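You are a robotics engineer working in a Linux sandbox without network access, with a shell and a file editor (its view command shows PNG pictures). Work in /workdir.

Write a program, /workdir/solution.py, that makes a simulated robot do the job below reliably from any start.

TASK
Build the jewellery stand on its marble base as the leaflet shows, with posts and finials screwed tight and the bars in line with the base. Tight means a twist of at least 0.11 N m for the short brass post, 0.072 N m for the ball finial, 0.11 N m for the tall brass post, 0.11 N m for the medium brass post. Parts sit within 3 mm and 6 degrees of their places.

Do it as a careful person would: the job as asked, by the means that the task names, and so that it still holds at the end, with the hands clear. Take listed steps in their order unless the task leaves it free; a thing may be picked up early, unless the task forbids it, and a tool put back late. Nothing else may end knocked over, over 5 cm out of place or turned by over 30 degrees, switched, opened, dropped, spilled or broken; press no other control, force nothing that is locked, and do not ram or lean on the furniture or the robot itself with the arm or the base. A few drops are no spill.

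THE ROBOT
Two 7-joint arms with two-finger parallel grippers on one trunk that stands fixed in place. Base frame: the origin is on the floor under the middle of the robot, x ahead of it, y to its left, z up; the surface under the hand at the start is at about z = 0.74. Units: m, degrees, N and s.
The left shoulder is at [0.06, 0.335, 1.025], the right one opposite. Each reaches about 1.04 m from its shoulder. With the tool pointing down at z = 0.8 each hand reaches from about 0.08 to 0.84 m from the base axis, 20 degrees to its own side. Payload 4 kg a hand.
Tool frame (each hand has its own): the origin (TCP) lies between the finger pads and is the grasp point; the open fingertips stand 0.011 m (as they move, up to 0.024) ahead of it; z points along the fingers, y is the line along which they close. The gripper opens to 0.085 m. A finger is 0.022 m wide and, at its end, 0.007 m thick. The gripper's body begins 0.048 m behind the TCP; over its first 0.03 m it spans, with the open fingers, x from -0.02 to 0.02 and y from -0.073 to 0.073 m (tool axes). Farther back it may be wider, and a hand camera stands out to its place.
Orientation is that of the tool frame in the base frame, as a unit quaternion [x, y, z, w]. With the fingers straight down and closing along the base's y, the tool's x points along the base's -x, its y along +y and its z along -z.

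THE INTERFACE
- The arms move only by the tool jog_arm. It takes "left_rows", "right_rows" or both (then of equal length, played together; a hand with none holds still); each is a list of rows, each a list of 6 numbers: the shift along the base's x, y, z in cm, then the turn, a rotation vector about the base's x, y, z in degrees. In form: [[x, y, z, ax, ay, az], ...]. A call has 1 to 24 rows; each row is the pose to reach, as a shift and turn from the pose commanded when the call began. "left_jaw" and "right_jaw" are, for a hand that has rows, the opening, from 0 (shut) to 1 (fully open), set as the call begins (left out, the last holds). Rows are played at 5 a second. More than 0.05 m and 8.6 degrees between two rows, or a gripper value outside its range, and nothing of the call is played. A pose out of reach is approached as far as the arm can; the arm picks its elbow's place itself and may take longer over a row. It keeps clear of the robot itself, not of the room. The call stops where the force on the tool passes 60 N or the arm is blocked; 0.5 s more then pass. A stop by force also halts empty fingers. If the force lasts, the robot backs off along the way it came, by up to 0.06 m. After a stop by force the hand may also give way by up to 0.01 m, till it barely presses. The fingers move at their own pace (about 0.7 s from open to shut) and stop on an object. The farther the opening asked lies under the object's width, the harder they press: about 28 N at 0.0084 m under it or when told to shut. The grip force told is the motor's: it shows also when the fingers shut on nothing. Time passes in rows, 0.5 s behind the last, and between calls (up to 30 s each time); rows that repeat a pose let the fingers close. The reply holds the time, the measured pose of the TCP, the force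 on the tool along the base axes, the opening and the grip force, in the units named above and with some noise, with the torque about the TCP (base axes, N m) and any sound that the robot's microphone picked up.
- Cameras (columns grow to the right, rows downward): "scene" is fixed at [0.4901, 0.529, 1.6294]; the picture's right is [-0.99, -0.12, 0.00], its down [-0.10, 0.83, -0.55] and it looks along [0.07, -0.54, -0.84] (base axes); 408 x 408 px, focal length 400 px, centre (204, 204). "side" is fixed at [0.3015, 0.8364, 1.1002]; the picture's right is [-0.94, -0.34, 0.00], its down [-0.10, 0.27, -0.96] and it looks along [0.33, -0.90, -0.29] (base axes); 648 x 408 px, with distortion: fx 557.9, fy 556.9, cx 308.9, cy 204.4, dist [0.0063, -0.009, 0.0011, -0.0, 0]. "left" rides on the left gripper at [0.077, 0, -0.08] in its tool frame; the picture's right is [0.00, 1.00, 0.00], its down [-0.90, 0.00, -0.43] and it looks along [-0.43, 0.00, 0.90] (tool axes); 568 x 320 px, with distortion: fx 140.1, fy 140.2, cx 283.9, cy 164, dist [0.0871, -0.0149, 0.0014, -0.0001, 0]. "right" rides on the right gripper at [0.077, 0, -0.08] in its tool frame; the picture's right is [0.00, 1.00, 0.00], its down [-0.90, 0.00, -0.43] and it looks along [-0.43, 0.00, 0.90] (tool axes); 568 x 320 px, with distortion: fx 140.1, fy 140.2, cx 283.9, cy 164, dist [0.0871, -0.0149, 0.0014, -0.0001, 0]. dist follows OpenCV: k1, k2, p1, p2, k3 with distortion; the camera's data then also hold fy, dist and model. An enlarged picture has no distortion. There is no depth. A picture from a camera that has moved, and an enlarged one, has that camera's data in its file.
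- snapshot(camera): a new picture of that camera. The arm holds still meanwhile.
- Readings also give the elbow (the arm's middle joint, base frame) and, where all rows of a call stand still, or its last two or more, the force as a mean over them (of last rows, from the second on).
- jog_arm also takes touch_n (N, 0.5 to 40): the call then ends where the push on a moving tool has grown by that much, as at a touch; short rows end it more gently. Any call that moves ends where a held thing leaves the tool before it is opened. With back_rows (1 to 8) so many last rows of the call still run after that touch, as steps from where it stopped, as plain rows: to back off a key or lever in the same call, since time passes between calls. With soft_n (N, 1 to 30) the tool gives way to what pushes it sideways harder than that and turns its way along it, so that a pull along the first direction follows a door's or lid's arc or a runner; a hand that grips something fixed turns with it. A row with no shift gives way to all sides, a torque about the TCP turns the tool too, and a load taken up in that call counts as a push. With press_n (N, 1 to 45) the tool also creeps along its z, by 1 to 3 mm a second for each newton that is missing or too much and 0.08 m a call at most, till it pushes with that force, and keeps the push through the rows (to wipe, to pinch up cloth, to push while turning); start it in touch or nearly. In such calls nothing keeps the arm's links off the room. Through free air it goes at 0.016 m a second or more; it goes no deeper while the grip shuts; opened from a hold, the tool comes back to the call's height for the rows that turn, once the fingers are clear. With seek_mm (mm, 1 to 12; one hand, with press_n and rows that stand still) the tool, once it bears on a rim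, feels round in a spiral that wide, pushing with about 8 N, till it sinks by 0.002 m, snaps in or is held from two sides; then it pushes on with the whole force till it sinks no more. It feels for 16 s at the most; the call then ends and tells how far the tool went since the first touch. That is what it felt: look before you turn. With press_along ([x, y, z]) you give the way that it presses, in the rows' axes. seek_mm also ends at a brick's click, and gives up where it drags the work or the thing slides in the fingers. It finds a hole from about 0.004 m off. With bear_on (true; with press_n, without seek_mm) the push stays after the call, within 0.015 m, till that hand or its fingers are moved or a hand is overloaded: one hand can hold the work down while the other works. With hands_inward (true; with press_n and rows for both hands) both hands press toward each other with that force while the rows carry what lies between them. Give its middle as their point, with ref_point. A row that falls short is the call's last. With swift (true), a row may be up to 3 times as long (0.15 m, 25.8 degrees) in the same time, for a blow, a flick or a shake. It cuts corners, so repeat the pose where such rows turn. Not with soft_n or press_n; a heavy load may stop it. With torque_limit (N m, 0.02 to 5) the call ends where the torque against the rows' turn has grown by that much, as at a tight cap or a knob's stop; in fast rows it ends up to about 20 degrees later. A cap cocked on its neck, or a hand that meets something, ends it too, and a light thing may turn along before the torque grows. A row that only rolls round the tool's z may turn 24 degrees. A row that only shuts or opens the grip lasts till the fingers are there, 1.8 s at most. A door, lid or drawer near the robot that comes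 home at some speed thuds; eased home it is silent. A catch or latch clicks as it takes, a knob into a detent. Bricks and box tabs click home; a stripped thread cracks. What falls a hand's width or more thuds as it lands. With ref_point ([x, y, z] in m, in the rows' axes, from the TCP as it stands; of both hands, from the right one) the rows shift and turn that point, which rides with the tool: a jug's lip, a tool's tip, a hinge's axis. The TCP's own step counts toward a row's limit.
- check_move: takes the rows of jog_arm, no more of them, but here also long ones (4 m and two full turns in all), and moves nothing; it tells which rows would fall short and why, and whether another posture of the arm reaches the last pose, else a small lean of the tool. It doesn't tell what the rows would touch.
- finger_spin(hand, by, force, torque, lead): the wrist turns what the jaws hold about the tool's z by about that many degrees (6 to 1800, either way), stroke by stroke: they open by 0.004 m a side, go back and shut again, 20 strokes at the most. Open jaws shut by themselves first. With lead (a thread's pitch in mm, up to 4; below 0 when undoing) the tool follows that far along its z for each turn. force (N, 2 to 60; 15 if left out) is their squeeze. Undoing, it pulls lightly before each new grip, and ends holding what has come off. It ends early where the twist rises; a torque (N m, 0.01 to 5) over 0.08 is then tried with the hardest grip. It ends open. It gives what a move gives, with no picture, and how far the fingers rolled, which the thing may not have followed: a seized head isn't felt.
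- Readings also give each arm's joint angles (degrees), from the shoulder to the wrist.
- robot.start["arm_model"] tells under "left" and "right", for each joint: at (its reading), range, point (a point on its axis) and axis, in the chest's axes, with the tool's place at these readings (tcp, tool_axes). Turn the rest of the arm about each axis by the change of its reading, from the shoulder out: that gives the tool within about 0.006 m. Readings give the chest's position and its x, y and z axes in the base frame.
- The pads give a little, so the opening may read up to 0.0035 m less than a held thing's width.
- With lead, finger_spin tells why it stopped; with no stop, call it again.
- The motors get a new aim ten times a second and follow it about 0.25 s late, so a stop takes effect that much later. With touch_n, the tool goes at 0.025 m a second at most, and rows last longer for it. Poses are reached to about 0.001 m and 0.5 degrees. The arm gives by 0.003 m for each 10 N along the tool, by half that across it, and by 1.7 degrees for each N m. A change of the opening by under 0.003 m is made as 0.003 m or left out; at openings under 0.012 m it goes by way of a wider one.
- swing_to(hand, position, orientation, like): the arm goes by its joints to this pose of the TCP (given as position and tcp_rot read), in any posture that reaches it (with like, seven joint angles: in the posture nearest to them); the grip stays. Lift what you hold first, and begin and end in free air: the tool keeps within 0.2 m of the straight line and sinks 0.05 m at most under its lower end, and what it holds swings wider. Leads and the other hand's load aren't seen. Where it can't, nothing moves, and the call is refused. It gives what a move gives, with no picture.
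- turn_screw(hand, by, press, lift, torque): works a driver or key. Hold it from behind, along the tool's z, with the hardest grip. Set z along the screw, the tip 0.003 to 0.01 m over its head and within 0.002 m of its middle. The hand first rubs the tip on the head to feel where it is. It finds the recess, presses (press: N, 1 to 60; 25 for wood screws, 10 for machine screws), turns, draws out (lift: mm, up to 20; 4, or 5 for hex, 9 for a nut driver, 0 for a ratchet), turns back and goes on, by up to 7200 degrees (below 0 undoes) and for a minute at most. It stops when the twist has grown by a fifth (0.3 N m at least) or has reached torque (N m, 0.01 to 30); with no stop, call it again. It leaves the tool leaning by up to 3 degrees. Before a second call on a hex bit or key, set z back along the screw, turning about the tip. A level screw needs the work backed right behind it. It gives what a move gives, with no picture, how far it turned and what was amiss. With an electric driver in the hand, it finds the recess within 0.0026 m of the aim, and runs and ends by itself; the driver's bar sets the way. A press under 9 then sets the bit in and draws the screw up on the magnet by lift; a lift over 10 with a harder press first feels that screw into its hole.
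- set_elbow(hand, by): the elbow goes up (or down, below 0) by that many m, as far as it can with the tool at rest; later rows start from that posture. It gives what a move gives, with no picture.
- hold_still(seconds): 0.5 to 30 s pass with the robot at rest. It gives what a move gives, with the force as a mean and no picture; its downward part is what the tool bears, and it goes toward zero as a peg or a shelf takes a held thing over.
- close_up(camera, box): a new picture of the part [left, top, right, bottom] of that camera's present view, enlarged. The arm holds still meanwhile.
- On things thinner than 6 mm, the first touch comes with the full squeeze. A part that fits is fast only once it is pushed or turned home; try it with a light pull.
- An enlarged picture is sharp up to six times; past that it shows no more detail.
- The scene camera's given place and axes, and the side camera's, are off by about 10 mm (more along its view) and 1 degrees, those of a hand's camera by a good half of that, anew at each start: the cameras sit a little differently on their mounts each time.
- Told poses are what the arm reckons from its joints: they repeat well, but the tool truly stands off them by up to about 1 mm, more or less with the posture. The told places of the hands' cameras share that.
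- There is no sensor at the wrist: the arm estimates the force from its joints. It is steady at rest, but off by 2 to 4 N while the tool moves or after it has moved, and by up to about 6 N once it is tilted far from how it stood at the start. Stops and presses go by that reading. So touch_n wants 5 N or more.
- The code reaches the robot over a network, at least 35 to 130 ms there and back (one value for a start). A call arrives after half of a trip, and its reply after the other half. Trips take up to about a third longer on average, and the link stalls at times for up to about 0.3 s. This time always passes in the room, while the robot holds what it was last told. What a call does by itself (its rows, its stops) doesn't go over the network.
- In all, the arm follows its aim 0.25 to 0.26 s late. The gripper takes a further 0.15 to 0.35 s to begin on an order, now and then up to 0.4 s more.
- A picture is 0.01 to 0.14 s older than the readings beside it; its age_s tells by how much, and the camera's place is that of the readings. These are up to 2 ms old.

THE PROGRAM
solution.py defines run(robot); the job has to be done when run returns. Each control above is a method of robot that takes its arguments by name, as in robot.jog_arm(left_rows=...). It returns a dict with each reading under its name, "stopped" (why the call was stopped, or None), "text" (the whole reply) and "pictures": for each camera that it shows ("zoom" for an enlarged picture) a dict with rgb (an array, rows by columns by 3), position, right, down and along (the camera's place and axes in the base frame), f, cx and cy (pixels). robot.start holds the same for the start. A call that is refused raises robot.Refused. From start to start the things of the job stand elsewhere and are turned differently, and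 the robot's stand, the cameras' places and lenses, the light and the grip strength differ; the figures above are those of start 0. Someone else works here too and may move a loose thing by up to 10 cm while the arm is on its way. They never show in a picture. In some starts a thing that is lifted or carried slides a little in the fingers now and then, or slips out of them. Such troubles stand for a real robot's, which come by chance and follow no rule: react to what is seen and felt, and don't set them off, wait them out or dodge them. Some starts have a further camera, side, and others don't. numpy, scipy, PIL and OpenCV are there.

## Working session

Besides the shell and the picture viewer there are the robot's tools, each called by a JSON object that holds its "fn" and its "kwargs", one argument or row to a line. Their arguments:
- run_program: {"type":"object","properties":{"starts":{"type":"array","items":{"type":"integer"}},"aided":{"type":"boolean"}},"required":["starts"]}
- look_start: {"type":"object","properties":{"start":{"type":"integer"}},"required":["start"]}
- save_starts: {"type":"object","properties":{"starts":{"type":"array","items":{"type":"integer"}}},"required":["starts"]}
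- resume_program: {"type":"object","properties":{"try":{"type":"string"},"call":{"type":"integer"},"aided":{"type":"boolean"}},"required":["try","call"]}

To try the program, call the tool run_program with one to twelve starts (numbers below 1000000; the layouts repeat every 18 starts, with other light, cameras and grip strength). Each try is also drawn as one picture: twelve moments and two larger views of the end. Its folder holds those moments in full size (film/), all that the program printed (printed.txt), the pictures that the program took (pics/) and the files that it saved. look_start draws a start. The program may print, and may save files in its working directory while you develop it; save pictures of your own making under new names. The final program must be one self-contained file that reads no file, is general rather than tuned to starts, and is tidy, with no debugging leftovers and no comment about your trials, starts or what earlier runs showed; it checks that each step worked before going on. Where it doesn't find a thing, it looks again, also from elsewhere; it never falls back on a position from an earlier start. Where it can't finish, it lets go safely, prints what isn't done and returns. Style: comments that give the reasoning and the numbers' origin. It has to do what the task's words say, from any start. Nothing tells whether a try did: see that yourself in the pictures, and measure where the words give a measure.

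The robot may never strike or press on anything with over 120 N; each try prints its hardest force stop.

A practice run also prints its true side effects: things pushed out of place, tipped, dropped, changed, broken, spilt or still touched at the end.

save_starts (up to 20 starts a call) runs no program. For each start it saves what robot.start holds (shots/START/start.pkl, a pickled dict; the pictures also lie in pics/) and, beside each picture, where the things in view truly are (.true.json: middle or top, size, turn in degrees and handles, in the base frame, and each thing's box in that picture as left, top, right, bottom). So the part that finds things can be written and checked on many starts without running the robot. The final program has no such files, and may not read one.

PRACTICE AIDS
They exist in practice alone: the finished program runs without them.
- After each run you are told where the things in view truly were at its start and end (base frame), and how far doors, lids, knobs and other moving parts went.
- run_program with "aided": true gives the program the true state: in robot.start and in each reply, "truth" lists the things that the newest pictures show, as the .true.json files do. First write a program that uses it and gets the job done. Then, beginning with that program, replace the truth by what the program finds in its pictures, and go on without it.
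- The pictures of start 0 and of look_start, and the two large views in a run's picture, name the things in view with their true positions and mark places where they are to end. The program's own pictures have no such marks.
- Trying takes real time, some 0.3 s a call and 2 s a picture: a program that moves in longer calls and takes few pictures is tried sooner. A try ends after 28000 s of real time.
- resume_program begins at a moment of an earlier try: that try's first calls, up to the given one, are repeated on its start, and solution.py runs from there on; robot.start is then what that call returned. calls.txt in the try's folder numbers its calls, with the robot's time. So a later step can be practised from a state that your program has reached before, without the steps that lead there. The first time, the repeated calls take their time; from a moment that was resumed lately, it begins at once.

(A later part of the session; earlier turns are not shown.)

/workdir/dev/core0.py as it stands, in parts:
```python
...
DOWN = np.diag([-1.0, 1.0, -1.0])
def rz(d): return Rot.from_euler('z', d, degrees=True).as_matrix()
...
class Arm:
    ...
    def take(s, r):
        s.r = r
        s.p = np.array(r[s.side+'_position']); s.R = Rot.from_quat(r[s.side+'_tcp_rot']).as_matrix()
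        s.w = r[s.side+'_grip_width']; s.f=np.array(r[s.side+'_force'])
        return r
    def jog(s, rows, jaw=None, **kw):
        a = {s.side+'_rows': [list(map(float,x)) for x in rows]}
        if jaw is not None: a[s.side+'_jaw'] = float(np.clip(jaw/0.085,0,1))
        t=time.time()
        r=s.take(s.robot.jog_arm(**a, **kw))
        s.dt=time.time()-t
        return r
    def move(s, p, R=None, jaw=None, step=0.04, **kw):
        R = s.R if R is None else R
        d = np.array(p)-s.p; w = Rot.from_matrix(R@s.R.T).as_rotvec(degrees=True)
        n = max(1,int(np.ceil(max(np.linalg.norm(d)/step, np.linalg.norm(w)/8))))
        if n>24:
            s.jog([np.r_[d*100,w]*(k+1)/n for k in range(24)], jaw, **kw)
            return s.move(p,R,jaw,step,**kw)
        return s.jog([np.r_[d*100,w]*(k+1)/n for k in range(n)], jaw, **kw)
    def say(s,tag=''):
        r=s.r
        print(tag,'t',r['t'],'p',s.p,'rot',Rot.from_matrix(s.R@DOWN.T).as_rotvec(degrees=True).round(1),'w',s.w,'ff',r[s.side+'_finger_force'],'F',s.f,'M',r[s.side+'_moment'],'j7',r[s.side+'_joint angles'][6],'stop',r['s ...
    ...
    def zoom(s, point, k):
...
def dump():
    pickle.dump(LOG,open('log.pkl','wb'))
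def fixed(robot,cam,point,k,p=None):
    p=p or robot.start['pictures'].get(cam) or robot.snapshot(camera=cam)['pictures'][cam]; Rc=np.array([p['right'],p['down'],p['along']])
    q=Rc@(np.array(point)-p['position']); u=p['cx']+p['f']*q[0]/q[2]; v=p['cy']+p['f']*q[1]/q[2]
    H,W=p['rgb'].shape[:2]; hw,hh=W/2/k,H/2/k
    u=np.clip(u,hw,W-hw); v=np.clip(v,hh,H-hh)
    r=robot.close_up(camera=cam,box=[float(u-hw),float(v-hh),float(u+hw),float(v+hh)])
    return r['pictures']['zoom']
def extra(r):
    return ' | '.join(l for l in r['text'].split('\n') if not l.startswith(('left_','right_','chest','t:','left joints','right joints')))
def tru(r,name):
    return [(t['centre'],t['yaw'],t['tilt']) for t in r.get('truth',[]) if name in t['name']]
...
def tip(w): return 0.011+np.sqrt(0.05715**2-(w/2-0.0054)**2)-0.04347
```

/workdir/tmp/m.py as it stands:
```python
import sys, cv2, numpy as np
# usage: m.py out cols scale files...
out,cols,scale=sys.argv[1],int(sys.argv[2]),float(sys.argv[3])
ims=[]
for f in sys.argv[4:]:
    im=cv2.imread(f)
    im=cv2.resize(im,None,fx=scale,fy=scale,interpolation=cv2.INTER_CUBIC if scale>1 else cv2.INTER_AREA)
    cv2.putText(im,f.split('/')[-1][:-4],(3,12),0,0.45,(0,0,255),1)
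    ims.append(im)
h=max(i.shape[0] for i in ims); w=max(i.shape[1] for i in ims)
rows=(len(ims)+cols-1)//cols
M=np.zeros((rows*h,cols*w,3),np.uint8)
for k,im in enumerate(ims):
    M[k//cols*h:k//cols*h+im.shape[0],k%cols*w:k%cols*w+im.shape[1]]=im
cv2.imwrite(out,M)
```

View /workdir/tmp/a.png

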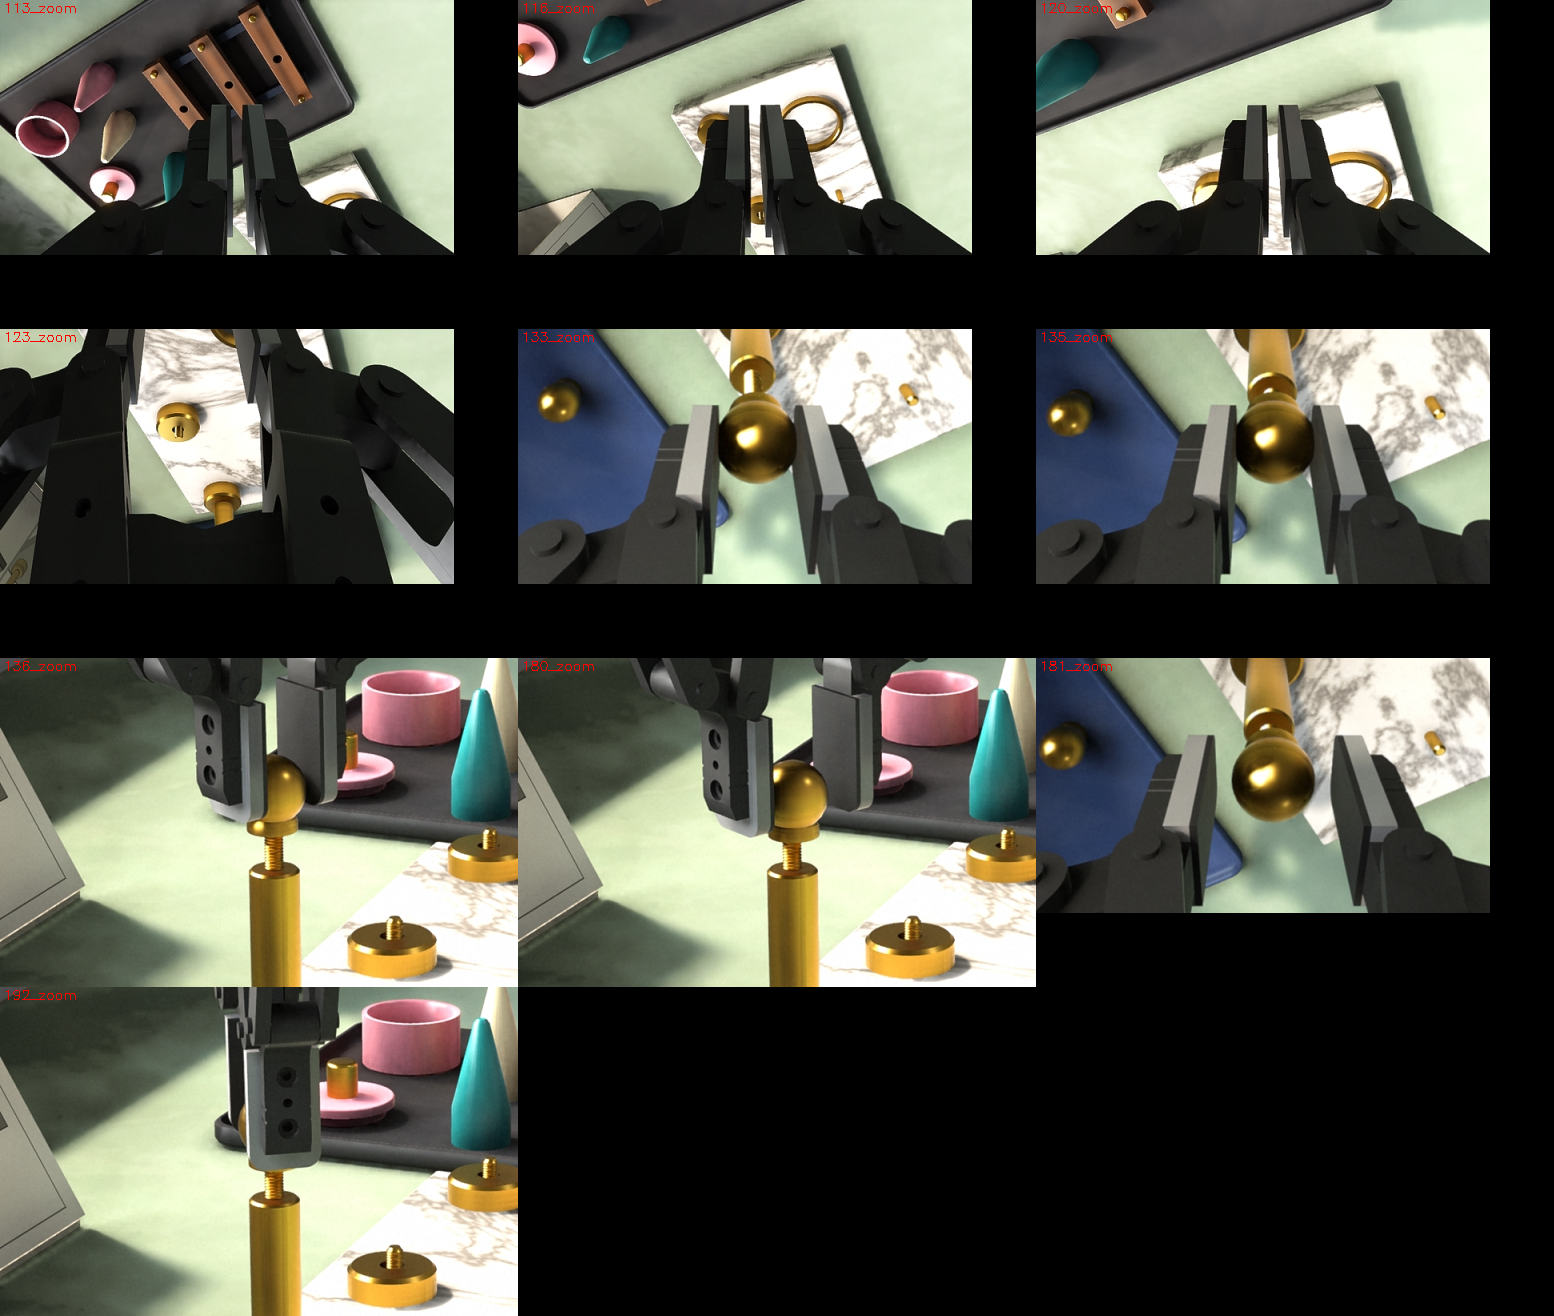

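```bash
cd /workdir; cat > dev/e4.py <<'EOF'
def T(robot,*names):
    r=robot.snapshot(camera='side'); print('    truth',[[x for x in tru(r,n) if x[0][2]>0.79] for n in names])
def still(L):
    r=L.take(L.robot.hold_still(seconds=0.5)); return np.array(r[L.side+'_moment']),np.array(r[L.side+'_force'])
def run(robot):
    r=robot.hold_still(seconds=0.5); 
    L=Arm.__new__(Arm); L.robot=robot; L.side='left'; L.take(r)
    Rr=Arm.__new__(Arm); Rr.robot=robot; Rr.side='right'; Rr.take(r)
    sp=robot.snapshot(camera='side')['pictures']['side']
    s=np.array([0.6126,0.1182])
    for jaw in (0.0145,0.012,0.0,0.0):
        L.jog([[0]*6],jaw=jaw); a=still(L); L.say('grip')
        L.jog([[0,0,0,0,0,-4*(k+1)] for k in range(4)]); L.say('turned'); print(extra(L.r)); b=still(L)
        L.jog([[0]*6],jaw=0.022); c=still(L); L.say('open'); print('   M',a[0],b[0],c[0],'release',b[0]-c[0],b[1]-c[1]); T(robot,'short')
    L.jog([[0]*6],jaw=0.03)
    L.move([*s,0.95],rz(90)@DOWN); L.move([0.5,0.33,0.95],rz(90)@DOWN)
    b=np.array([0.555,-0.27]); z=0.7525+tip(0.018); Y=rz(-90)@DOWN
    Rr.move([*b,0.9],Y,jaw=0.03); Rr.move([*b,z],Y,step=0.02); Rr.jog([[0]*6],jaw=0.005); Rr.say('bar')
    Rr.move([*b,0.92],Y); Rr.zoom(Rr.p-[0,0,0.02],3)
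    s2=np.array([0.6123,0.1172])
    Rr.move([*s2,0.92],Y); Rr.move([*s2,z-0.751+0.854],Y); Rr.zoom(Rr.p-[0,0,0.02],3)
    Rr.move([*s2,z-0.751+0.828],Y,touch_n=6); Rr.say('down')
    if Rr.p[2]>z-0.751+0.836:
        Rr.jog([[0]*6]*3,press_n=10,seek_mm=5); Rr.say('seek')
    Rr.zoom(Rr.p-[0,0,0.02],3)
    Rr.jog([[0]*6],jaw=0.03); Rr.move([*s2,0.92],Y); Rr.zoom([*s2,0.84],3); Rr.move([0.45,-0.3,0.95],Y)
    T(robot,'bar','short')
    c=np.array([0.6173,0.291]); z=0.745+0.007+tip(0.022)
    L.move([*c,0.9],rz(90)@DOWN,jaw=0.036); L.move([*c,z],rz(90)@DOWN,step=0.02); L.jog([[0]*6],jaw=0.01); L.say('finial')
    L.move([*c,0.92],rz(90)@DOWN); L.move([*s,0.92],rz(150)@DOWN); L.move([*s,z-0.745+0.854],rz(150)@DOWN); L.zoom(L.p-[0,0,0.02],4)
    L.move([*s,z-0.745+0.843],rz(150)@DOWN,touch_n=6); L.say('down'); L.zoom(L.p-[0,0,0.02],4); fixed(robot,'side',[*s,0.85],6,sp)
    T(robot,'bar','finial')
    for i in range(13):
        L.jog([[0,0,-0.0333*(k+1)/6,0,0,-20*(k+1)] for k in range(6)]); L.say('turned'); print(extra(L.r)); b=still(L)
        L.jog([[0]*6],jaw=0.028); c=still(L); print('   release',b[0]-c[0],b[1]-c[1]); T(robot,'bar','finial','short')
        L.jog([[0,0,0,0,0,24*(k+1)] for k in range(5)])
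        L.jog([[0]*6],jaw=0.01)
    fixed(robot,'side',[*s,0.85],6,sp); L.zoom(L.p-[0,0,0.02],4)
    dump()
EOF
cat dev/core0.py dev/e4.py > solution.py
```

```text
(no output)
```

{"fn": "resume_program", "kwargs": {
  "try": "006_start0",
  "call": 72,
  "aided": true
}}

```text
start 0: the program ran to its end; ended at 357 s after 152 calls; force stops 0; side effects: none; picture: runs/008_start0/film.png
truly, at the start (base frame, m): brass collar middle [0.537, 0.35, 0.75], turned -90.0 degrees; walnut bar middle [0.508, -0.27, 0.761], turned -90.0 degrees; brass collar middle [0.537, 0.29, 0.75], turned -90.0 degrees; walnut bar middle [0.555, -0.27, 0.761], turned -90.0 degrees; brass collar middle [0.537, 0.23, 0.75], turned -90.0 degrees; walnut bar middle [0.602, -0.27, 0.761], turned -90.0 degrees; ring cone middle [0.654, -0.33, 0.773], turned -90.0 degrees; ring cone middle [0.654, -0.21, 0.773], turned -90.0 degrees; ring cone middle [0.67, -0.28, 0.773], turned -68.0 degrees; trinket pot middle [0.725, -0.315, 0.758], turned -90.0 degrees; trinket pot lid middle [0.725, -0.225, 0.758], turned -90.0 degrees; short brass post middle [0.702, 0.29, 0.785], turned -90.0 degrees; ball finial middle [0.617, 0.35, 0.757], turned -90.0 degrees; tall brass post middle [0.702, 0.23, 0.82], turned -90.0 degrees; ball finial middle [0.617, 0.29, 0.757], turned -90.0 degrees; medium brass post middle [0.702, 0.35, 0.803], turned -90.0 degrees
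truly, at the end (base frame, m): brass collar middle [0.613, -0.097, 0.765], turned -90.0 degrees; walnut bar middle [0.508, -0.27, 0.761], turned -90.0 degrees; brass collar middle [0.612, 0.011, 0.765], turned -90.0 degrees; walnut bar middle [0.611, 0.117, 0.84], turned -85.0 degrees; brass collar middle [0.612, 0.117, 0.765], turned -90.0 degrees; walnut bar middle [0.602, -0.27, 0.761], turned -90.0 degrees; ring cone middle [0.654, -0.33, 0.773], turned -90.0 degrees; ring cone middle [0.654, -0.21, 0.773], turned -90.0 degrees; ring cone middle [0.67, -0.28, 0.773], turned -68.0 degrees; trinket pot middle [0.725, -0.315, 0.758], turned -90.0 degrees; trinket pot lid middle [0.725, -0.225, 0.758], turned -90.0 degrees; short brass post middle [0.612, 0.117, 0.81], turned -5.0 degrees; ball finial middle [0.617, 0.35, 0.757], turned -90.0 degrees; tall brass post middle [0.702, 0.23, 0.82], turned -90.0 degrees; ball finial middle [0.575, 0.127, 0.771], turned -173.0 degrees; medium brass post middle [0.702, 0.35, 0.803], turned -90.0 degrees
0)], [([0.612, 0.117, 0.81], -5.0, 0)]]
turned t 279.5 p [0.6126 0.1184 0.8734] rot [-0.1 -0.1 29.9] w 0.0212 ff 27.2 F [3.2 1.6 0.8] M [-0.26, 0.09, -0.02] j7 96.3 stop None

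   release [-0.06  0.    0.02] [ 3.3 -0.3  0.4]
    truth [[([0.612, 0.116, 0.84], -85.0, 0)], [([0.611, 0.117, 0.856], 92.0, 0)], [([0.612, 0.117, 0.81], -5.0, 0)]]
turned t 288.6 p [0.6121 0.1186 0.8729] rot [-0.2 -0.1 30. ] w 0.0212 ff 27.5 F [ 0.8  1.  -0.2] M [-0.15, 0.29, -0.13] j7 96.1 stop None

   release [0.02 0.01 0.  ] [0.3 0.1 0. ]
    truth [[([0.612, 0.116, 0.84], -85.0, 0)], [([0.611, 0.118, 0.856], -27.0, 0)], [([0.612, 0.117, 0.81], -5.0, 0)]]
turned t 297.7 p [0.6124 0.1187 0.8727] rot [-0.2 -0.5 29.7] w 0.0212 ff 28.0 F [1.7 0.3 1.1] M [-0.2, -0.08, -0.13] j7 96.2 stop None

   release [-0.13 -0.05 -0.03] [ 1.9 -1.8  0.4]
    truth [[([0.611, 0.117, 0.84], -85.0, 0)], [], [([0.612, 0.117, 0.81], -5.0, 0)]]
turned t 306.6 p [0.6118 0.1186 0.8719] rot [-0.3  0.  29.8] w 0.01 ff 0.1 F [0.7 0.5 1.2] M [-0.17, 0.21, -0.05] j7 96.4 stop None

   release [-0.01 -0.01  0.01] [-0.1  0.  -0.1]
    truth [[([0.611, 0.117, 0.84], -85.0, 0)], [], [([0.612, 0.117, 0.81], -5.0, 0)]]
turned t 315.4 p [0.6117 0.1185 0.8725] rot [-0.2 -0.2 29.9] w 0.01 ff 0.1 F [0.2 1.5 0.9] M [-0.1, 0.07, -0.11] j7 96.1 stop None

   release [ 0.    0.01 -0.01] [0.1 0.  0. ]
    truth [[([0.611, 0.117, 0.84], -85.0, 0)], [], [([0.612, 0.117, 0.81], -5.0, 0)]]
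turned t 324.0 p [0.6116 0.1184 0.8714] rot [-0.1  0.  29.9] w 0.01 ff 0.0 F [-0.5  1.4  0.5] M [0.05, 0.13, 0.1] j7 96.3 stop None

   release [ 0.   -0.01  0.  ] [-0.1 -0.1  0. ]
    truth [[([0.611, 0.117, 0.84], -85.0, 0)], [], [([0.612, 0.117, 0.81], -5.0, 0)]]
turned t 332.5 p [0.6125 0.119  0.8707] rot [-0.1 -0.1 29.8] w 0.01 ff 0.0 F [0.8 1.  0.1] M [-0.18, 0.23, -0.03] j7 96.5 stop None

   release [-0.01  0.    0.01] [0.  0.1 0. ]
    truth [[([0.611, 0.117, 0.84], -85.0, 0)], [], [([0.612, 0.117, 0.81], -5.0, 0)]]
turned t 341.2 p [0.6117 0.1189 0.8709] rot [-0.1  0.  29.8] w 0.01 ff 0.0 F [-0.2  1.9  0.2] M [-0.33, 0.06, -0.01] j7 96.5 stop None

   release [0.02 0.   0.  ] [-0.1 -0.1 -0.1]
    truth [[([0.611, 0.117, 0.84], -85.0, 0)], [], [([0.612, 0.117, 0.81], -5.0, 0)]]
turned t 350.1 p [0.6123 0.1183 0.8706] rot [-0.1  0.  29.8] w 0.01 ff 0.0 F [ 0.8  0.1 -0.4] M [0.11, 0.26, -0.01] j7 96.6 stop None

   release [0.   0.01 0.  ] [0. 0. 0.]
    truth [[([0.611, 0.117, 0.84], -85.0, 0)], [], [([0.612, 0.117, 0.81], -5.0, 0)]]
```

```bash
cd /workdir; cat runs/008_start0/printed.txt | grep -v '^$' | cut -c1-220; F=$(ls runs/008_start0/pics/*_zoom.png); python3 tmp/m.py tmp/a.png 3 0.8 $(echo "$F" | tail -9)
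```

```text
grip t 175.5 p [0.6128 0.1179 0.8281] rot [  0.5  -0.2 165.4] w 0.0156 ff 1.9 F [0.5 1.9 0.1] M [-0.25, -0.12, -0.11] j7 -5.7 stop None
turned t 177.5 p [0.612  0.1184 0.828 ] rot [  0.8  -0.5 149.3] w 0.016 ff 28.2 F [-2.2  1.7  1.7] M [-0.13, -0.04, -0.11] j7 7.9 stop None
open t 180.8 p [0.612  0.1184 0.8281] rot [  0.8  -0.5 149.3] w 0.0216 ff 0.0 F [0.4 1.1 1. ] M [-0.11, 0.02, -0.04] j7 7.8 stop None
   M [-0.25 -0.12 -0.11] [-0.13 -0.04 -0.11] [-0.11  0.02 -0.04] release [-0.02 -0.06 -0.07] [-2.5  0.1 -0.1]
    truth [[([0.612, 0.117, 0.81], -3.0, 0)]]
grip t 183.2 p [0.6129 0.1182 0.828 ] rot [  0.8  -0.3 149.3] w 0.016 ff 17.1 F [0.  0.9 1.7] M [-0.04, 0.0, -0.09] j7 7.9 stop None
turned t 184.6 p [0.6123 0.1185 0.828 ] rot [  0.6  -0.1 133.6] w 0.016 ff 17.9 F [-2.5  3.2  1.5] M [-0.2, 0.17, 0.01] j7 21.4 stop None
open t 187.9 p [0.6125 0.1178 0.8281] rot [  0.6  -0.1 133.5] w 0.022 ff 0.0 F [-1.2  1.6  0.2] M [-0.24, 0.15, -0.04] j7 21.4 stop None
   M [-0.04  0.   -0.09] [-0.22  0.21  0.04] [-0.24  0.15 -0.04] release [0.02 0.06 0.08] [-1.4  1.9  1.4]
    truth [[([0.612, 0.117, 0.81], -3.0, 0)]]
grip t 190.1 p [0.6129 0.1182 0.8281] rot [  0.6  -0.3 133.6] w 0.016 ff 28.1 F [-0.4  1.3  0.1] M [-0.17, 0.17, -0.04] j7 21.3 stop None
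turned t 191.5 p [0.613  0.1179 0.8281] rot [  0.4  -0.4 117.7] w 0.0156 ff 27.8 F [-1.   1.8  0.1] M [-0.19, -0.1, 0.32] j7 34.7 stop None
open t 194.8 p [0.613  0.1179 0.8281] rot [  0.4  -0.4 117.3] w 0.0216 ff 0.0 F [-0.6  1.8 -0.2] M [-0.13, -0.06, 0.22] j7 35.0 stop None
   M [-0.17  0.17 -0.04] [-0.26 -0.09  0.29] [-0.13 -0.06  0.22] release [-0.13 -0.03  0.07] [-0.4  0.3  0.2]
    truth [[([0.612, 0.117, 0.81], -4.0, 0)]]
grip t 197.0 p [0.613  0.1179 0.8281] rot [  0.4  -0.4 117.3] w 0.0156 ff 28.2 F [-1.   2.1  1. ] M [-0.12, 0.02, 0.22] j7 35.0 stop None
turned t 198.4 p [0.6128 0.1183 0.8282] rot [  0.4  -0.7 101.4] w 0.016 ff 27.7 F [-0.8  1.7  1.6] M [-0.38, 0.0, -0.13] j7 48.4 stop None
open t 202.0 p [0.6129 0.1183 0.8282] rot [  0.4  -0.7 101.4] w 0.0216 ff 0.0 F [-0.2  1.3  1.3] M [-0.35, 0.01, -0.2] j7 48.5 stop None
   M [-0.12  0.02  0.22] [-0.37  0.05 -0.1 ] [-0.35  0.01 -0.2 ] release [-0.02  0.04  0.1 ] [-0.3  0.7  0.2]
    truth [[([0.612, 0.117, 0.81], -5.0, 0)]]
bar t 213.2 p [ 0.5553 -0.2703  0.778 ] rot [  0.3  -0.4 -89.8] w 0.018 ff 27.8 F [-0.5  0.   0.8] M [0.03, -0.17, -0.01] j7 58.5 stop None
down t 220.8 p [0.613  0.1176 0.8567] rot [ -0.1  -0.3 -89.9] w 0.018 ff 28.0 F [-0.1 -1.1  1.6] M [-0.02, 0.19, 0.07] j7 46.7 stop None
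    truth [[([0.613, 0.117, 0.84], -90.0, 0)], [([0.612, 0.117, 0.81], -5.0, 0)]]
finial t 235.7 p [0.618  0.2909 0.7765] rot [ 0.   0.3 90.4] w 0.0212 ff 27.4 F [-0.3  1.6  1. ] M [-0.31, -0.1, 0.07] j7 73.9 stop None
down t 241.9 p [0.6121 0.1182 0.8755] rot [  0.   -0.2 150. ] w 0.0212 ff 28.0 F [1.1 2.3 2.6] M [-0.24, 0.24, 0.16] j7 6.8 stop None
    truth [[([0.613, 0.117, 0.84], -90.0, 0)], [([0.611, 0.117, 0.856], -30.0, 0)]]
turned t 244.3 p [0.6122 0.1182 0.8746] rot [-0.2  0.1 29.8] w 0.0212 ff 27.8 F [0.5 1.8 5.1] M [-0.07, 0.02, -0.13] j7 96.6 stop None
   release [ 0.1  -0.09 -0.17] [1.  0.6 5.2]
    truth [[([0.613, 0.117, 0.84], -91.0, 0)], [([0.611, 0.117, 0.856], -150.0, 0)], [([0.612, 0.117, 0.81], -5.0, 0)]]
turned t 253.7 p [0.6123 0.1184 0.8743] rot [-0.1 -0.1 29.7] w 0.0212 ff 26.8 F [0.6 1.5 1.8] M [-0.07, 0.26, 0.03] j7 96.2 stop None
   release [-0.13 -0.16  0.09] [0.4 0.9 1.8]
    truth [[([0.613, 0.117, 0.84], -91.0, 0)], [([0.611, 0.118, 0.856], 91.0, 0)], [([0.612, 0.117, 0.81], -5.0, 0)]]
turned t 262.2 p [0.6129 0.1188 0.8741] rot [-0.2  0.  29.8] w 0.0212 ff 27.9 F [3.3 0.7 0.3] M [-0.25, 0.25, 0.05] j7 96.4 stop None
   release [ 0.   -0.03 -0.05] [ 2.8 -0.5  0.4]
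    truth [[([0.613, 0.116, 0.84], -86.0, 0)], [([0.611, 0.118, 0.856], -28.0, 0)], [([0.612, 0.117, 0.81], -5.0, 0)]]
turned t 270.9 p [0.6126 0.1188 0.874 ] rot [-0.2  0.  29.7] w 0.0212 ff 27.9 F [ 2.9 -1.4  0.1] M [0.12, 0.17, 0.08] j7 96.4 stop None
   release [0.23 0.01 0.01] [ 2.6 -3.1 -0.4]
    truth [[([0.613, 0.116, 0.84], -85.0, 0)], [([0.612, 0.118, 0.856], -148.0, 0)], [([0.612, 0.117, 0.81], -5.0, 0)]]
turned t 279.5 p [0.6126 0.1184 0.8734] rot [-0.1 -0.1 29.9] w 0.0212 ff 27.2 F [3.2 1.6 0.8] M [-0.26, 0.09, -0.02] j7 96.3 stop None
   release [-0.06  0.    0.02] [ 3.3 -0.3  0.4]
    truth [[([0.612, 0.116, 0.84], -85.0, 0)], [([0.611, 0.117, 0.856], 92.0, 0)], [([0.612, 0.117, 0.81], -5.0, 0)]]
turned t 288.6 p [0.6121 0.1186 0.8729] rot [-0.2 -0.1 30. ] w 0.0212 ff 27.5 F [ 0.8  1.  -0.2] M [-0.15, 0.29, -0.13] j7 96.1 stop None
   release [0.02 0.01 0.  ] [0.3 0.1 0. ]
    truth [[([0.612, 0.116, 0.84], -85.0, 0)], [([0.611, 0.118, 0.856], -27.0, 0)], [([0.612, 0.117, 0.81], -5.0, 0)]]
turned t 297.7 p [0.6124 0.1187 0.8727] rot [-0.2 -0.5 29.7] w 0.0212 ff 28.0 F [1.7 0.3 1.1] M [-0.2, -0.08, -0.13] j7 96.2 stop None
   release [-0.13 -0.05 -0.03] [ 1.9 -1.8  0.4]
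    truth [[([0.611, 0.117, 0.84], -85.0, 0)], [], [([0.612, 0.117, 0.81], -5.0, 0)]]
turned t 306.6 p [0.6118 0.1186 0.8719] rot [-0.3  0.  29.8] w 0.01 ff 0.1 F [0.7 0.5 1.2] M [-0.17, 0.21, -0.05] j7 96.4 stop None
   release [-0.01 -0.01  0.01] [-0.1  0.  -0.1]
    truth [[([0.611, 0.117, 0.84], -85.0, 0)], [], [([0.612, 0.117, 0.81], -5.0, 0)]]
turned t 315.4 p [0.6117 0.1185 0.8725] rot [-0.2 -0.2 29.9] w 0.01 ff 0.1 F [0.2 1.5 0.9] M [-0.1, 0.07, -0.11] j7 96.1 stop None
   release [ 0.    0.01 -0.01] [0.1 0.  0. ]
    truth [[([0.611, 0.117, 0.84], -85.0, 0)], [], [([0.612, 0.117, 0.81], -5.0, 0)]]
turned t 324.0 p [0.6116 0.1184 0.8714] rot [-0.1  0.  29.9] w 0.01 ff 0.0 F [-0.5  1.4  0.5] M [0.05, 0.13, 0.1] j7 96.3 stop None
   release [ 0.   -0.01  0.  ] [-0.1 -0.1  0. ]
    truth [[([0.611, 0.117, 0.84], -85.0, 0)], [], [([0.612, 0.117, 0.81], -5.0, 0)]]
turned t 332.5 p [0.6125 0.119  0.8707] rot [-0.1 -0.1 29.8] w 0.01 ff 0.0 F [0.8 1.  0.1] M [-0.18, 0.23, -0.03] j7 96.5 stop None
   release [-0.01  0.    0.01] [0.  0.1 0. ]
    truth [[([0.611, 0.117, 0.84], -85.0, 0)], [], [([0.612, 0.117, 0.81], -5.0, 0)]]
turned t 341.2 p [0.6117 0.1189 0.8709] rot [-0.1  0.  29.8] w 0.01 ff 0.0 F [-0.2  1.9  0.2] M [-0.33, 0.06, -0.01] j7 96.5 stop None
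   release [0.02 0.   0.  ] [-0.1 -0.1 -0.1]
    truth [[([0.611, 0.117, 0.84], -85.0, 0)], [], [([0.612, 0.117, 0.81], -5.0, 0)]]
turned t 350.1 p [0.6123 0.1183 0.8706] rot [-0.1  0.  29.8] w 0.01 ff 0.0 F [ 0.8  0.1 -0.4] M [0.11, 0.26, -0.01] j7 96.6 stop None
   release [0.   0.01 0.  ] [0. 0. 0.]
    truth [[([0.611, 0.117, 0.84], -85.0, 0)], [], [([0.612, 0.117, 0.81], -5.0, 0)]]
```

View /workdir/tmp/a.png

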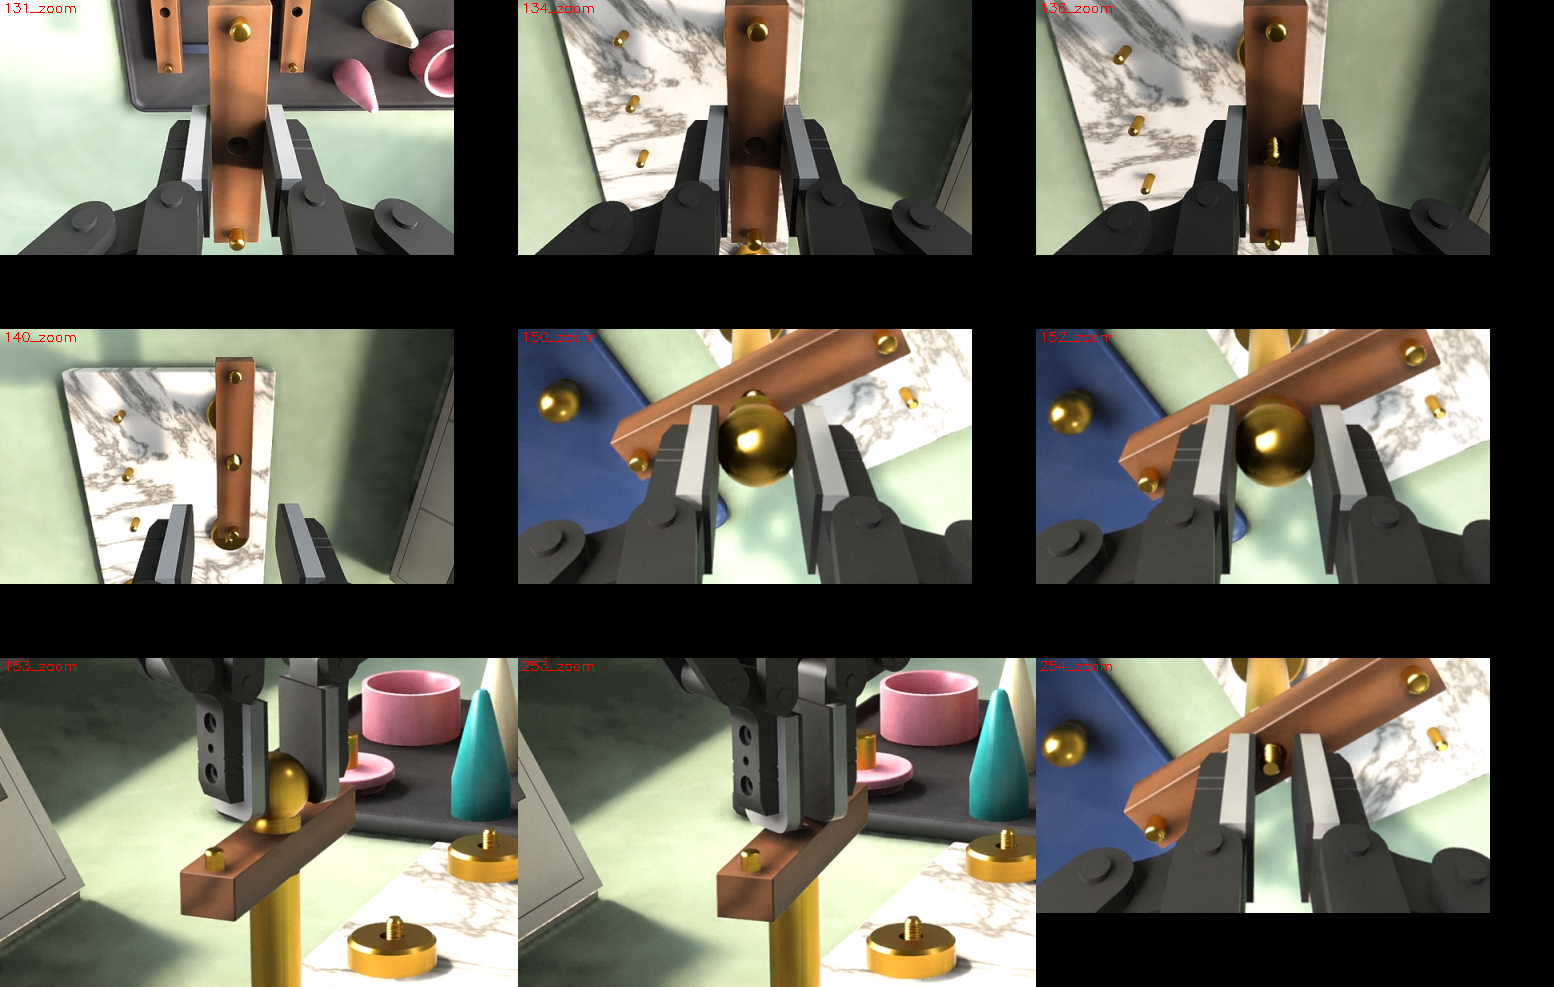

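```bash
cd /workdir; cat > dev/e5.py <<'EOF'
def T(robot,*names):
    r=robot.snapshot(camera='side'); print('    truth',[[x for x in tru(r,n) if x[0][2]>0.79] for n in names])
def still(L):
    r=L.take(L.robot.hold_still(seconds=0.5)); return np.array(r[L.side+'_moment']),np.array(r[L.side+'_force'])
def run(robot):
    r=robot.hold_still(seconds=0.5); 
    L=Arm.__new__(Arm); L.robot=robot; L.side='left'; L.take(r)
    Rr=Arm.__new__(Arm); Rr.robot=robot; Rr.side='right'; Rr.take(r)
    sp=robot.snapshot(camera='side')['pictures']['side']
    s=np.array([0.6126,0.1182])
    z0=L.p[2]
    L.move([*s,z0+0.008],rz(180)@DOWN); L.jog([[0]*6]*2,jaw=0.0)
    for i in range(7):
        L.jog([[0,0,-0.25,0,0,0]]); L.say('push')
    L.jog([[0]*6],jaw=0.022); L.move([*s,z0],rz(180)@DOWN)
    for jaw in (0.022,0.0):
        L.jog([[0]*6]*2,jaw=jaw)
        for tl in (0.1,0.15,0.2,0.3,0.4):
            L.jog([[0,0,0,0,0,-2*(k+1)] for k in range(6)],torque_limit=tl); L.say(f'tl {tl}'); 
        T(robot,'short')
    L.jog([[0]*6],jaw=0.024); L.move([*s,z0],rz(150)@DOWN)
    r=L.take(robot.finger_spin(hand='left',by=40,lead=1.0,torque=0.3,force=50)); L.say('spin'); print(extra(r)); T(robot,'short')
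    L.jog([[0]*6],jaw=0.03)
    L.move([*s,0.95],rz(90)@DOWN); L.move([0.5,0.33,0.95],rz(90)@DOWN)
    b=np.array([0.555,-0.27]); z=0.7525+tip(0.018); Y=rz(-90)@DOWN
    Rr.move([*b,0.9],Y,jaw=0.03); Rr.move([*b,z],Y,step=0.02); Rr.jog([[0]*6],jaw=0.005); Rr.say('bar')
    Rr.move([*b,0.92],Y)
    s2=np.array([0.6123,0.1172])
    Rr.move([*s2,0.92],Y); Rr.move([*s2,z-0.751+0.854],Y)
    Rr.move([*s2,z-0.751+0.828],Y,touch_n=6); Rr.say('down')
    if Rr.p[2]>z-0.751+0.836:
        Rr.jog([[0]*6]*3,press_n=10,seek_mm=5); Rr.say('seek')
    Rr.jog([[0]*6],jaw=0.03); Rr.move([*s2,0.92],Y); Rr.move([0.45,-0.3,0.95],Y)
    T(robot,'bar','short')
    c=np.array([0.6173,0.291]); z=0.745+0.007+tip(0.022)
    L.move([*c,0.9],rz(90)@DOWN,jaw=0.036); L.move([*c,z],rz(90)@DOWN,step=0.02); L.jog([[0]*6],jaw=0.01); L.say('finial')
    L.move([*c,0.92],rz(90)@DOWN); L.move([*s,0.92],rz(150)@DOWN)
    for d in ((1.0,0),(1,-1),(0,-1),(2,0),(1,1),(0,0)):
        q=s+np.array(d)/1000
        L.move([*q,z-0.745+0.854],rz(150)@DOWN); L.zoom(L.p-[0,0,0.02],5)
        L.move([*q,z-0.745+0.842],rz(150)@DOWN,touch_n=6); L.say(f'down {d}'); fixed(robot,'side',[*s,0.85],6,sp)
        T(robot,'finial')
        if L.p[2]>z-0.745+0.8452: break
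    for i in range(13):
        L.jog([[0,0,-0.0333*(k+1)/6,0,0,-20*(k+1)] for k in range(6)]); L.say('turned'); print(extra(L.r))
        T(robot,'bar','finial','short')
        L.jog([[0]*6],jaw=0.028); T(robot,'finial')
        L.jog([[0,0,0,0,0,24*(k+1)] for k in range(5)])
        L.jog([[0]*6],jaw=0.01)
        if L.w<0.015: break
    fixed(robot,'side',[*s,0.85],6,sp); L.zoom(L.p-[0,0,0.02],4)
    dump()
EOF
cat dev/core0.py dev/e5.py > solution.py
```

```text
(no output)
```

{"fn": "resume_program", "kwargs": {
  "try": "006_start0",
  "call": 72,
  "aided": true
}}

```text
start 0: the program ran to its end; ended at 360 s after 141 calls; force stops 0; side effects: js finial1 is still touched; picture: runs/009_start0/film.png
truly, at the start (base frame, m): brass collar middle [0.537, 0.35, 0.75], turned -90.0 degrees; walnut bar middle [0.508, -0.27, 0.761], turned -90.0 degrees; brass collar middle [0.537, 0.29, 0.75], turned -90.0 degrees; walnut bar middle [0.555, -0.27, 0.761], turned -90.0 degrees; brass collar middle [0.537, 0.23, 0.75], turned -90.0 degrees; walnut bar middle [0.602, -0.27, 0.761], turned -90.0 degrees; ring cone middle [0.654, -0.33, 0.773], turned -90.0 degrees; ring cone middle [0.654, -0.21, 0.773], turned -90.0 degrees; ring cone middle [0.67, -0.28, 0.773], turned -68.0 degrees; trinket pot middle [0.725, -0.315, 0.758], turned -90.0 degrees; trinket pot lid middle [0.725, -0.225, 0.758], turned -90.0 degrees; short brass post middle [0.702, 0.29, 0.785], turned -90.0 degrees; ball finial middle [0.617, 0.35, 0.757], turned -90.0 degrees; tall brass post middle [0.702, 0.23, 0.82], turned -90.0 degrees; ball finial middle [0.617, 0.29, 0.757], turned -90.0 degrees; medium brass post middle [0.702, 0.35, 0.803], turned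 -90.0 degrees
truly, at the end (base frame, m): brass collar middle [0.613, -0.097, 0.765], turned -90.0 degrees; walnut bar middle [0.508, -0.27, 0.761], turned -90.0 degrees; brass collar middle [0.613, 0.011, 0.765], turned -90.0 degrees; walnut bar middle [0.611, 0.116, 0.84], turned -97.0 degrees; brass collar middle [0.612, 0.117, 0.765], turned -90.0 degrees; walnut bar middle [0.602, -0.27, 0.761], turned -90.0 degrees; ring cone middle [0.654, -0.33, 0.773], turned -90.0 degrees; ring cone middle [0.654, -0.21, 0.773], turned -90.0 degrees; ring cone middle [0.67, -0.28, 0.773], turned -68.0 degrees; trinket pot middle [0.725, -0.315, 0.758], turned -90.0 degrees; trinket pot lid middle [0.725, -0.225, 0.758], turned -90.0 degrees; short brass post middle [0.612, 0.117, 0.81], turned -7.0 degrees; ball finial middle [0.616, 0.35, 0.757], turned -90.0 degrees; tall brass post middle [0.701, 0.23, 0.82], turned -90.0 degrees; ball finial middle [0.612, 0.117, 0.856], turned -171.0 degrees; medium brass post middle [0.701, 0.35, 0.803], turned -90.0 degrees
.0, 0)]]
    truth [[([0.613, 0.117, 0.856], 75.0, 0)]]
turned t 302.2 p [0.6123 0.1171 0.8787] rot [ 0.1  0.1 29.4] w 0.0208 ff 28.2 F [-6.   0.2  0.3] M [-0.12, 0.05, -0.09] j7 98.1 stop None

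    truth [[([0.612, 0.116, 0.84], -92.0, 0)], [([0.613, 0.117, 0.857], -45.0, 1)], [([0.612, 0.117, 0.81], -7.0, 0)]]
    truth [[([0.612, 0.117, 0.856], -46.0, 0)]]
turned t 310.7 p [0.6125 0.1167 0.8784] rot [ 0.1  0.1 29.9] w 0.0208 ff 27.9 F [-3.1  4.4  2. ] M [-0.01, 0.38, -0.12] j7 97.8 stop None

    truth [[([0.612, 0.117, 0.84], -94.0, 0)], [([0.612, 0.117, 0.856], -166.0, 1)], [([0.612, 0.117, 0.81], -7.0, 0)]]
    truth [[([0.612, 0.117, 0.856], -166.0, 0)]]
turned t 317.7 p [0.6123 0.1167 0.8776] rot [ 0.1  0.  29.5] w 0.0208 ff 28.1 F [-5.1  3.8  0.8] M [-0.2, 0.41, 0.04] j7 98.1 stop None

    truth [[([0.612, 0.117, 0.84], -94.0, 0)], [([0.612, 0.117, 0.856], 74.0, 1)], [([0.612, 0.117, 0.81], -7.0, 0)]]
    truth [[([0.612, 0.117, 0.856], 74.0, 0)]]
turned t 325.1 p [0.6125 0.1167 0.8775] rot [ 0.   0.  29.4] w 0.0208 ff 27.7 F [-5.9  2.4  0.8] M [-0.03, 0.51, -0.01] j7 98.0 stop None

    truth [[([0.611, 0.117, 0.84], -95.0, 0)], [([0.613, 0.117, 0.856], -47.0, 1)], [([0.612, 0.117, 0.81], -7.0, 0)]]
    truth [[([0.613, 0.117, 0.856], -47.0, 0)]]
turned t 332.7 p [0.6123 0.1169 0.8768] rot [ 0.   0.2 29.7] w 0.0208 ff 28.0 F [-5.   1.8 -0.5] M [0.15, 0.22, -0.09] j7 98.0 stop None

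    truth [[([0.611, 0.117, 0.84], -96.0, 0)], [([0.613, 0.117, 0.856], -168.0, 1)], [([0.612, 0.117, 0.81], -7.0, 0)]]
    truth [[([0.613, 0.117, 0.856], -168.0, 0)]]
turned t 340.3 p [0.6124 0.1167 0.8767] rot [ 0.1  0.  29.5] w 0.0208 ff 27.9 F [-3.4  2.7  0.6] M [-0.13, 0.23, -0.04] j7 98.0 stop None

    truth [[([0.611, 0.117, 0.84], -96.0, 0)], [([0.613, 0.117, 0.856], 71.0, 1)], [([0.612, 0.117, 0.81], -7.0, 0)]]
    truth [[([0.613, 0.117, 0.856], 71.0, 0)]]
turned t 347.4 p [0.6124 0.1169 0.8766] rot [ 0.1  0.  29.3] w 0.0212 ff 27.3 F [-5.   3.9 -0.2] M [-0.1, 0.45, -0.08] j7 98.0 stop None

    truth [[([0.611, 0.117, 0.84], -97.0, 0)], [([0.612, 0.117, 0.856], -50.0, 1)], [([0.612, 0.117, 0.81], -7.0, 0)]]
    truth [[([0.612, 0.117, 0.856], -50.0, 0)]]
turned t 354.4 p [0.6125 0.117  0.8761] rot [ 0.2  0.1 29.7] w 0.0212 ff 27.6 F [-4.5  0.7 -0.1] M [0.02, 0.17, 0.04] j7 97.7 stop None

    truth [[([0.611, 0.117, 0.84], -97.0, 0)], [([0.613, 0.117, 0.857], -171.0, 1)], [([0.612, 0.117, 0.81], -7.0, 0)]]
    truth [[([0.612, 0.118, 0.856], -171.0, 0)]]
```

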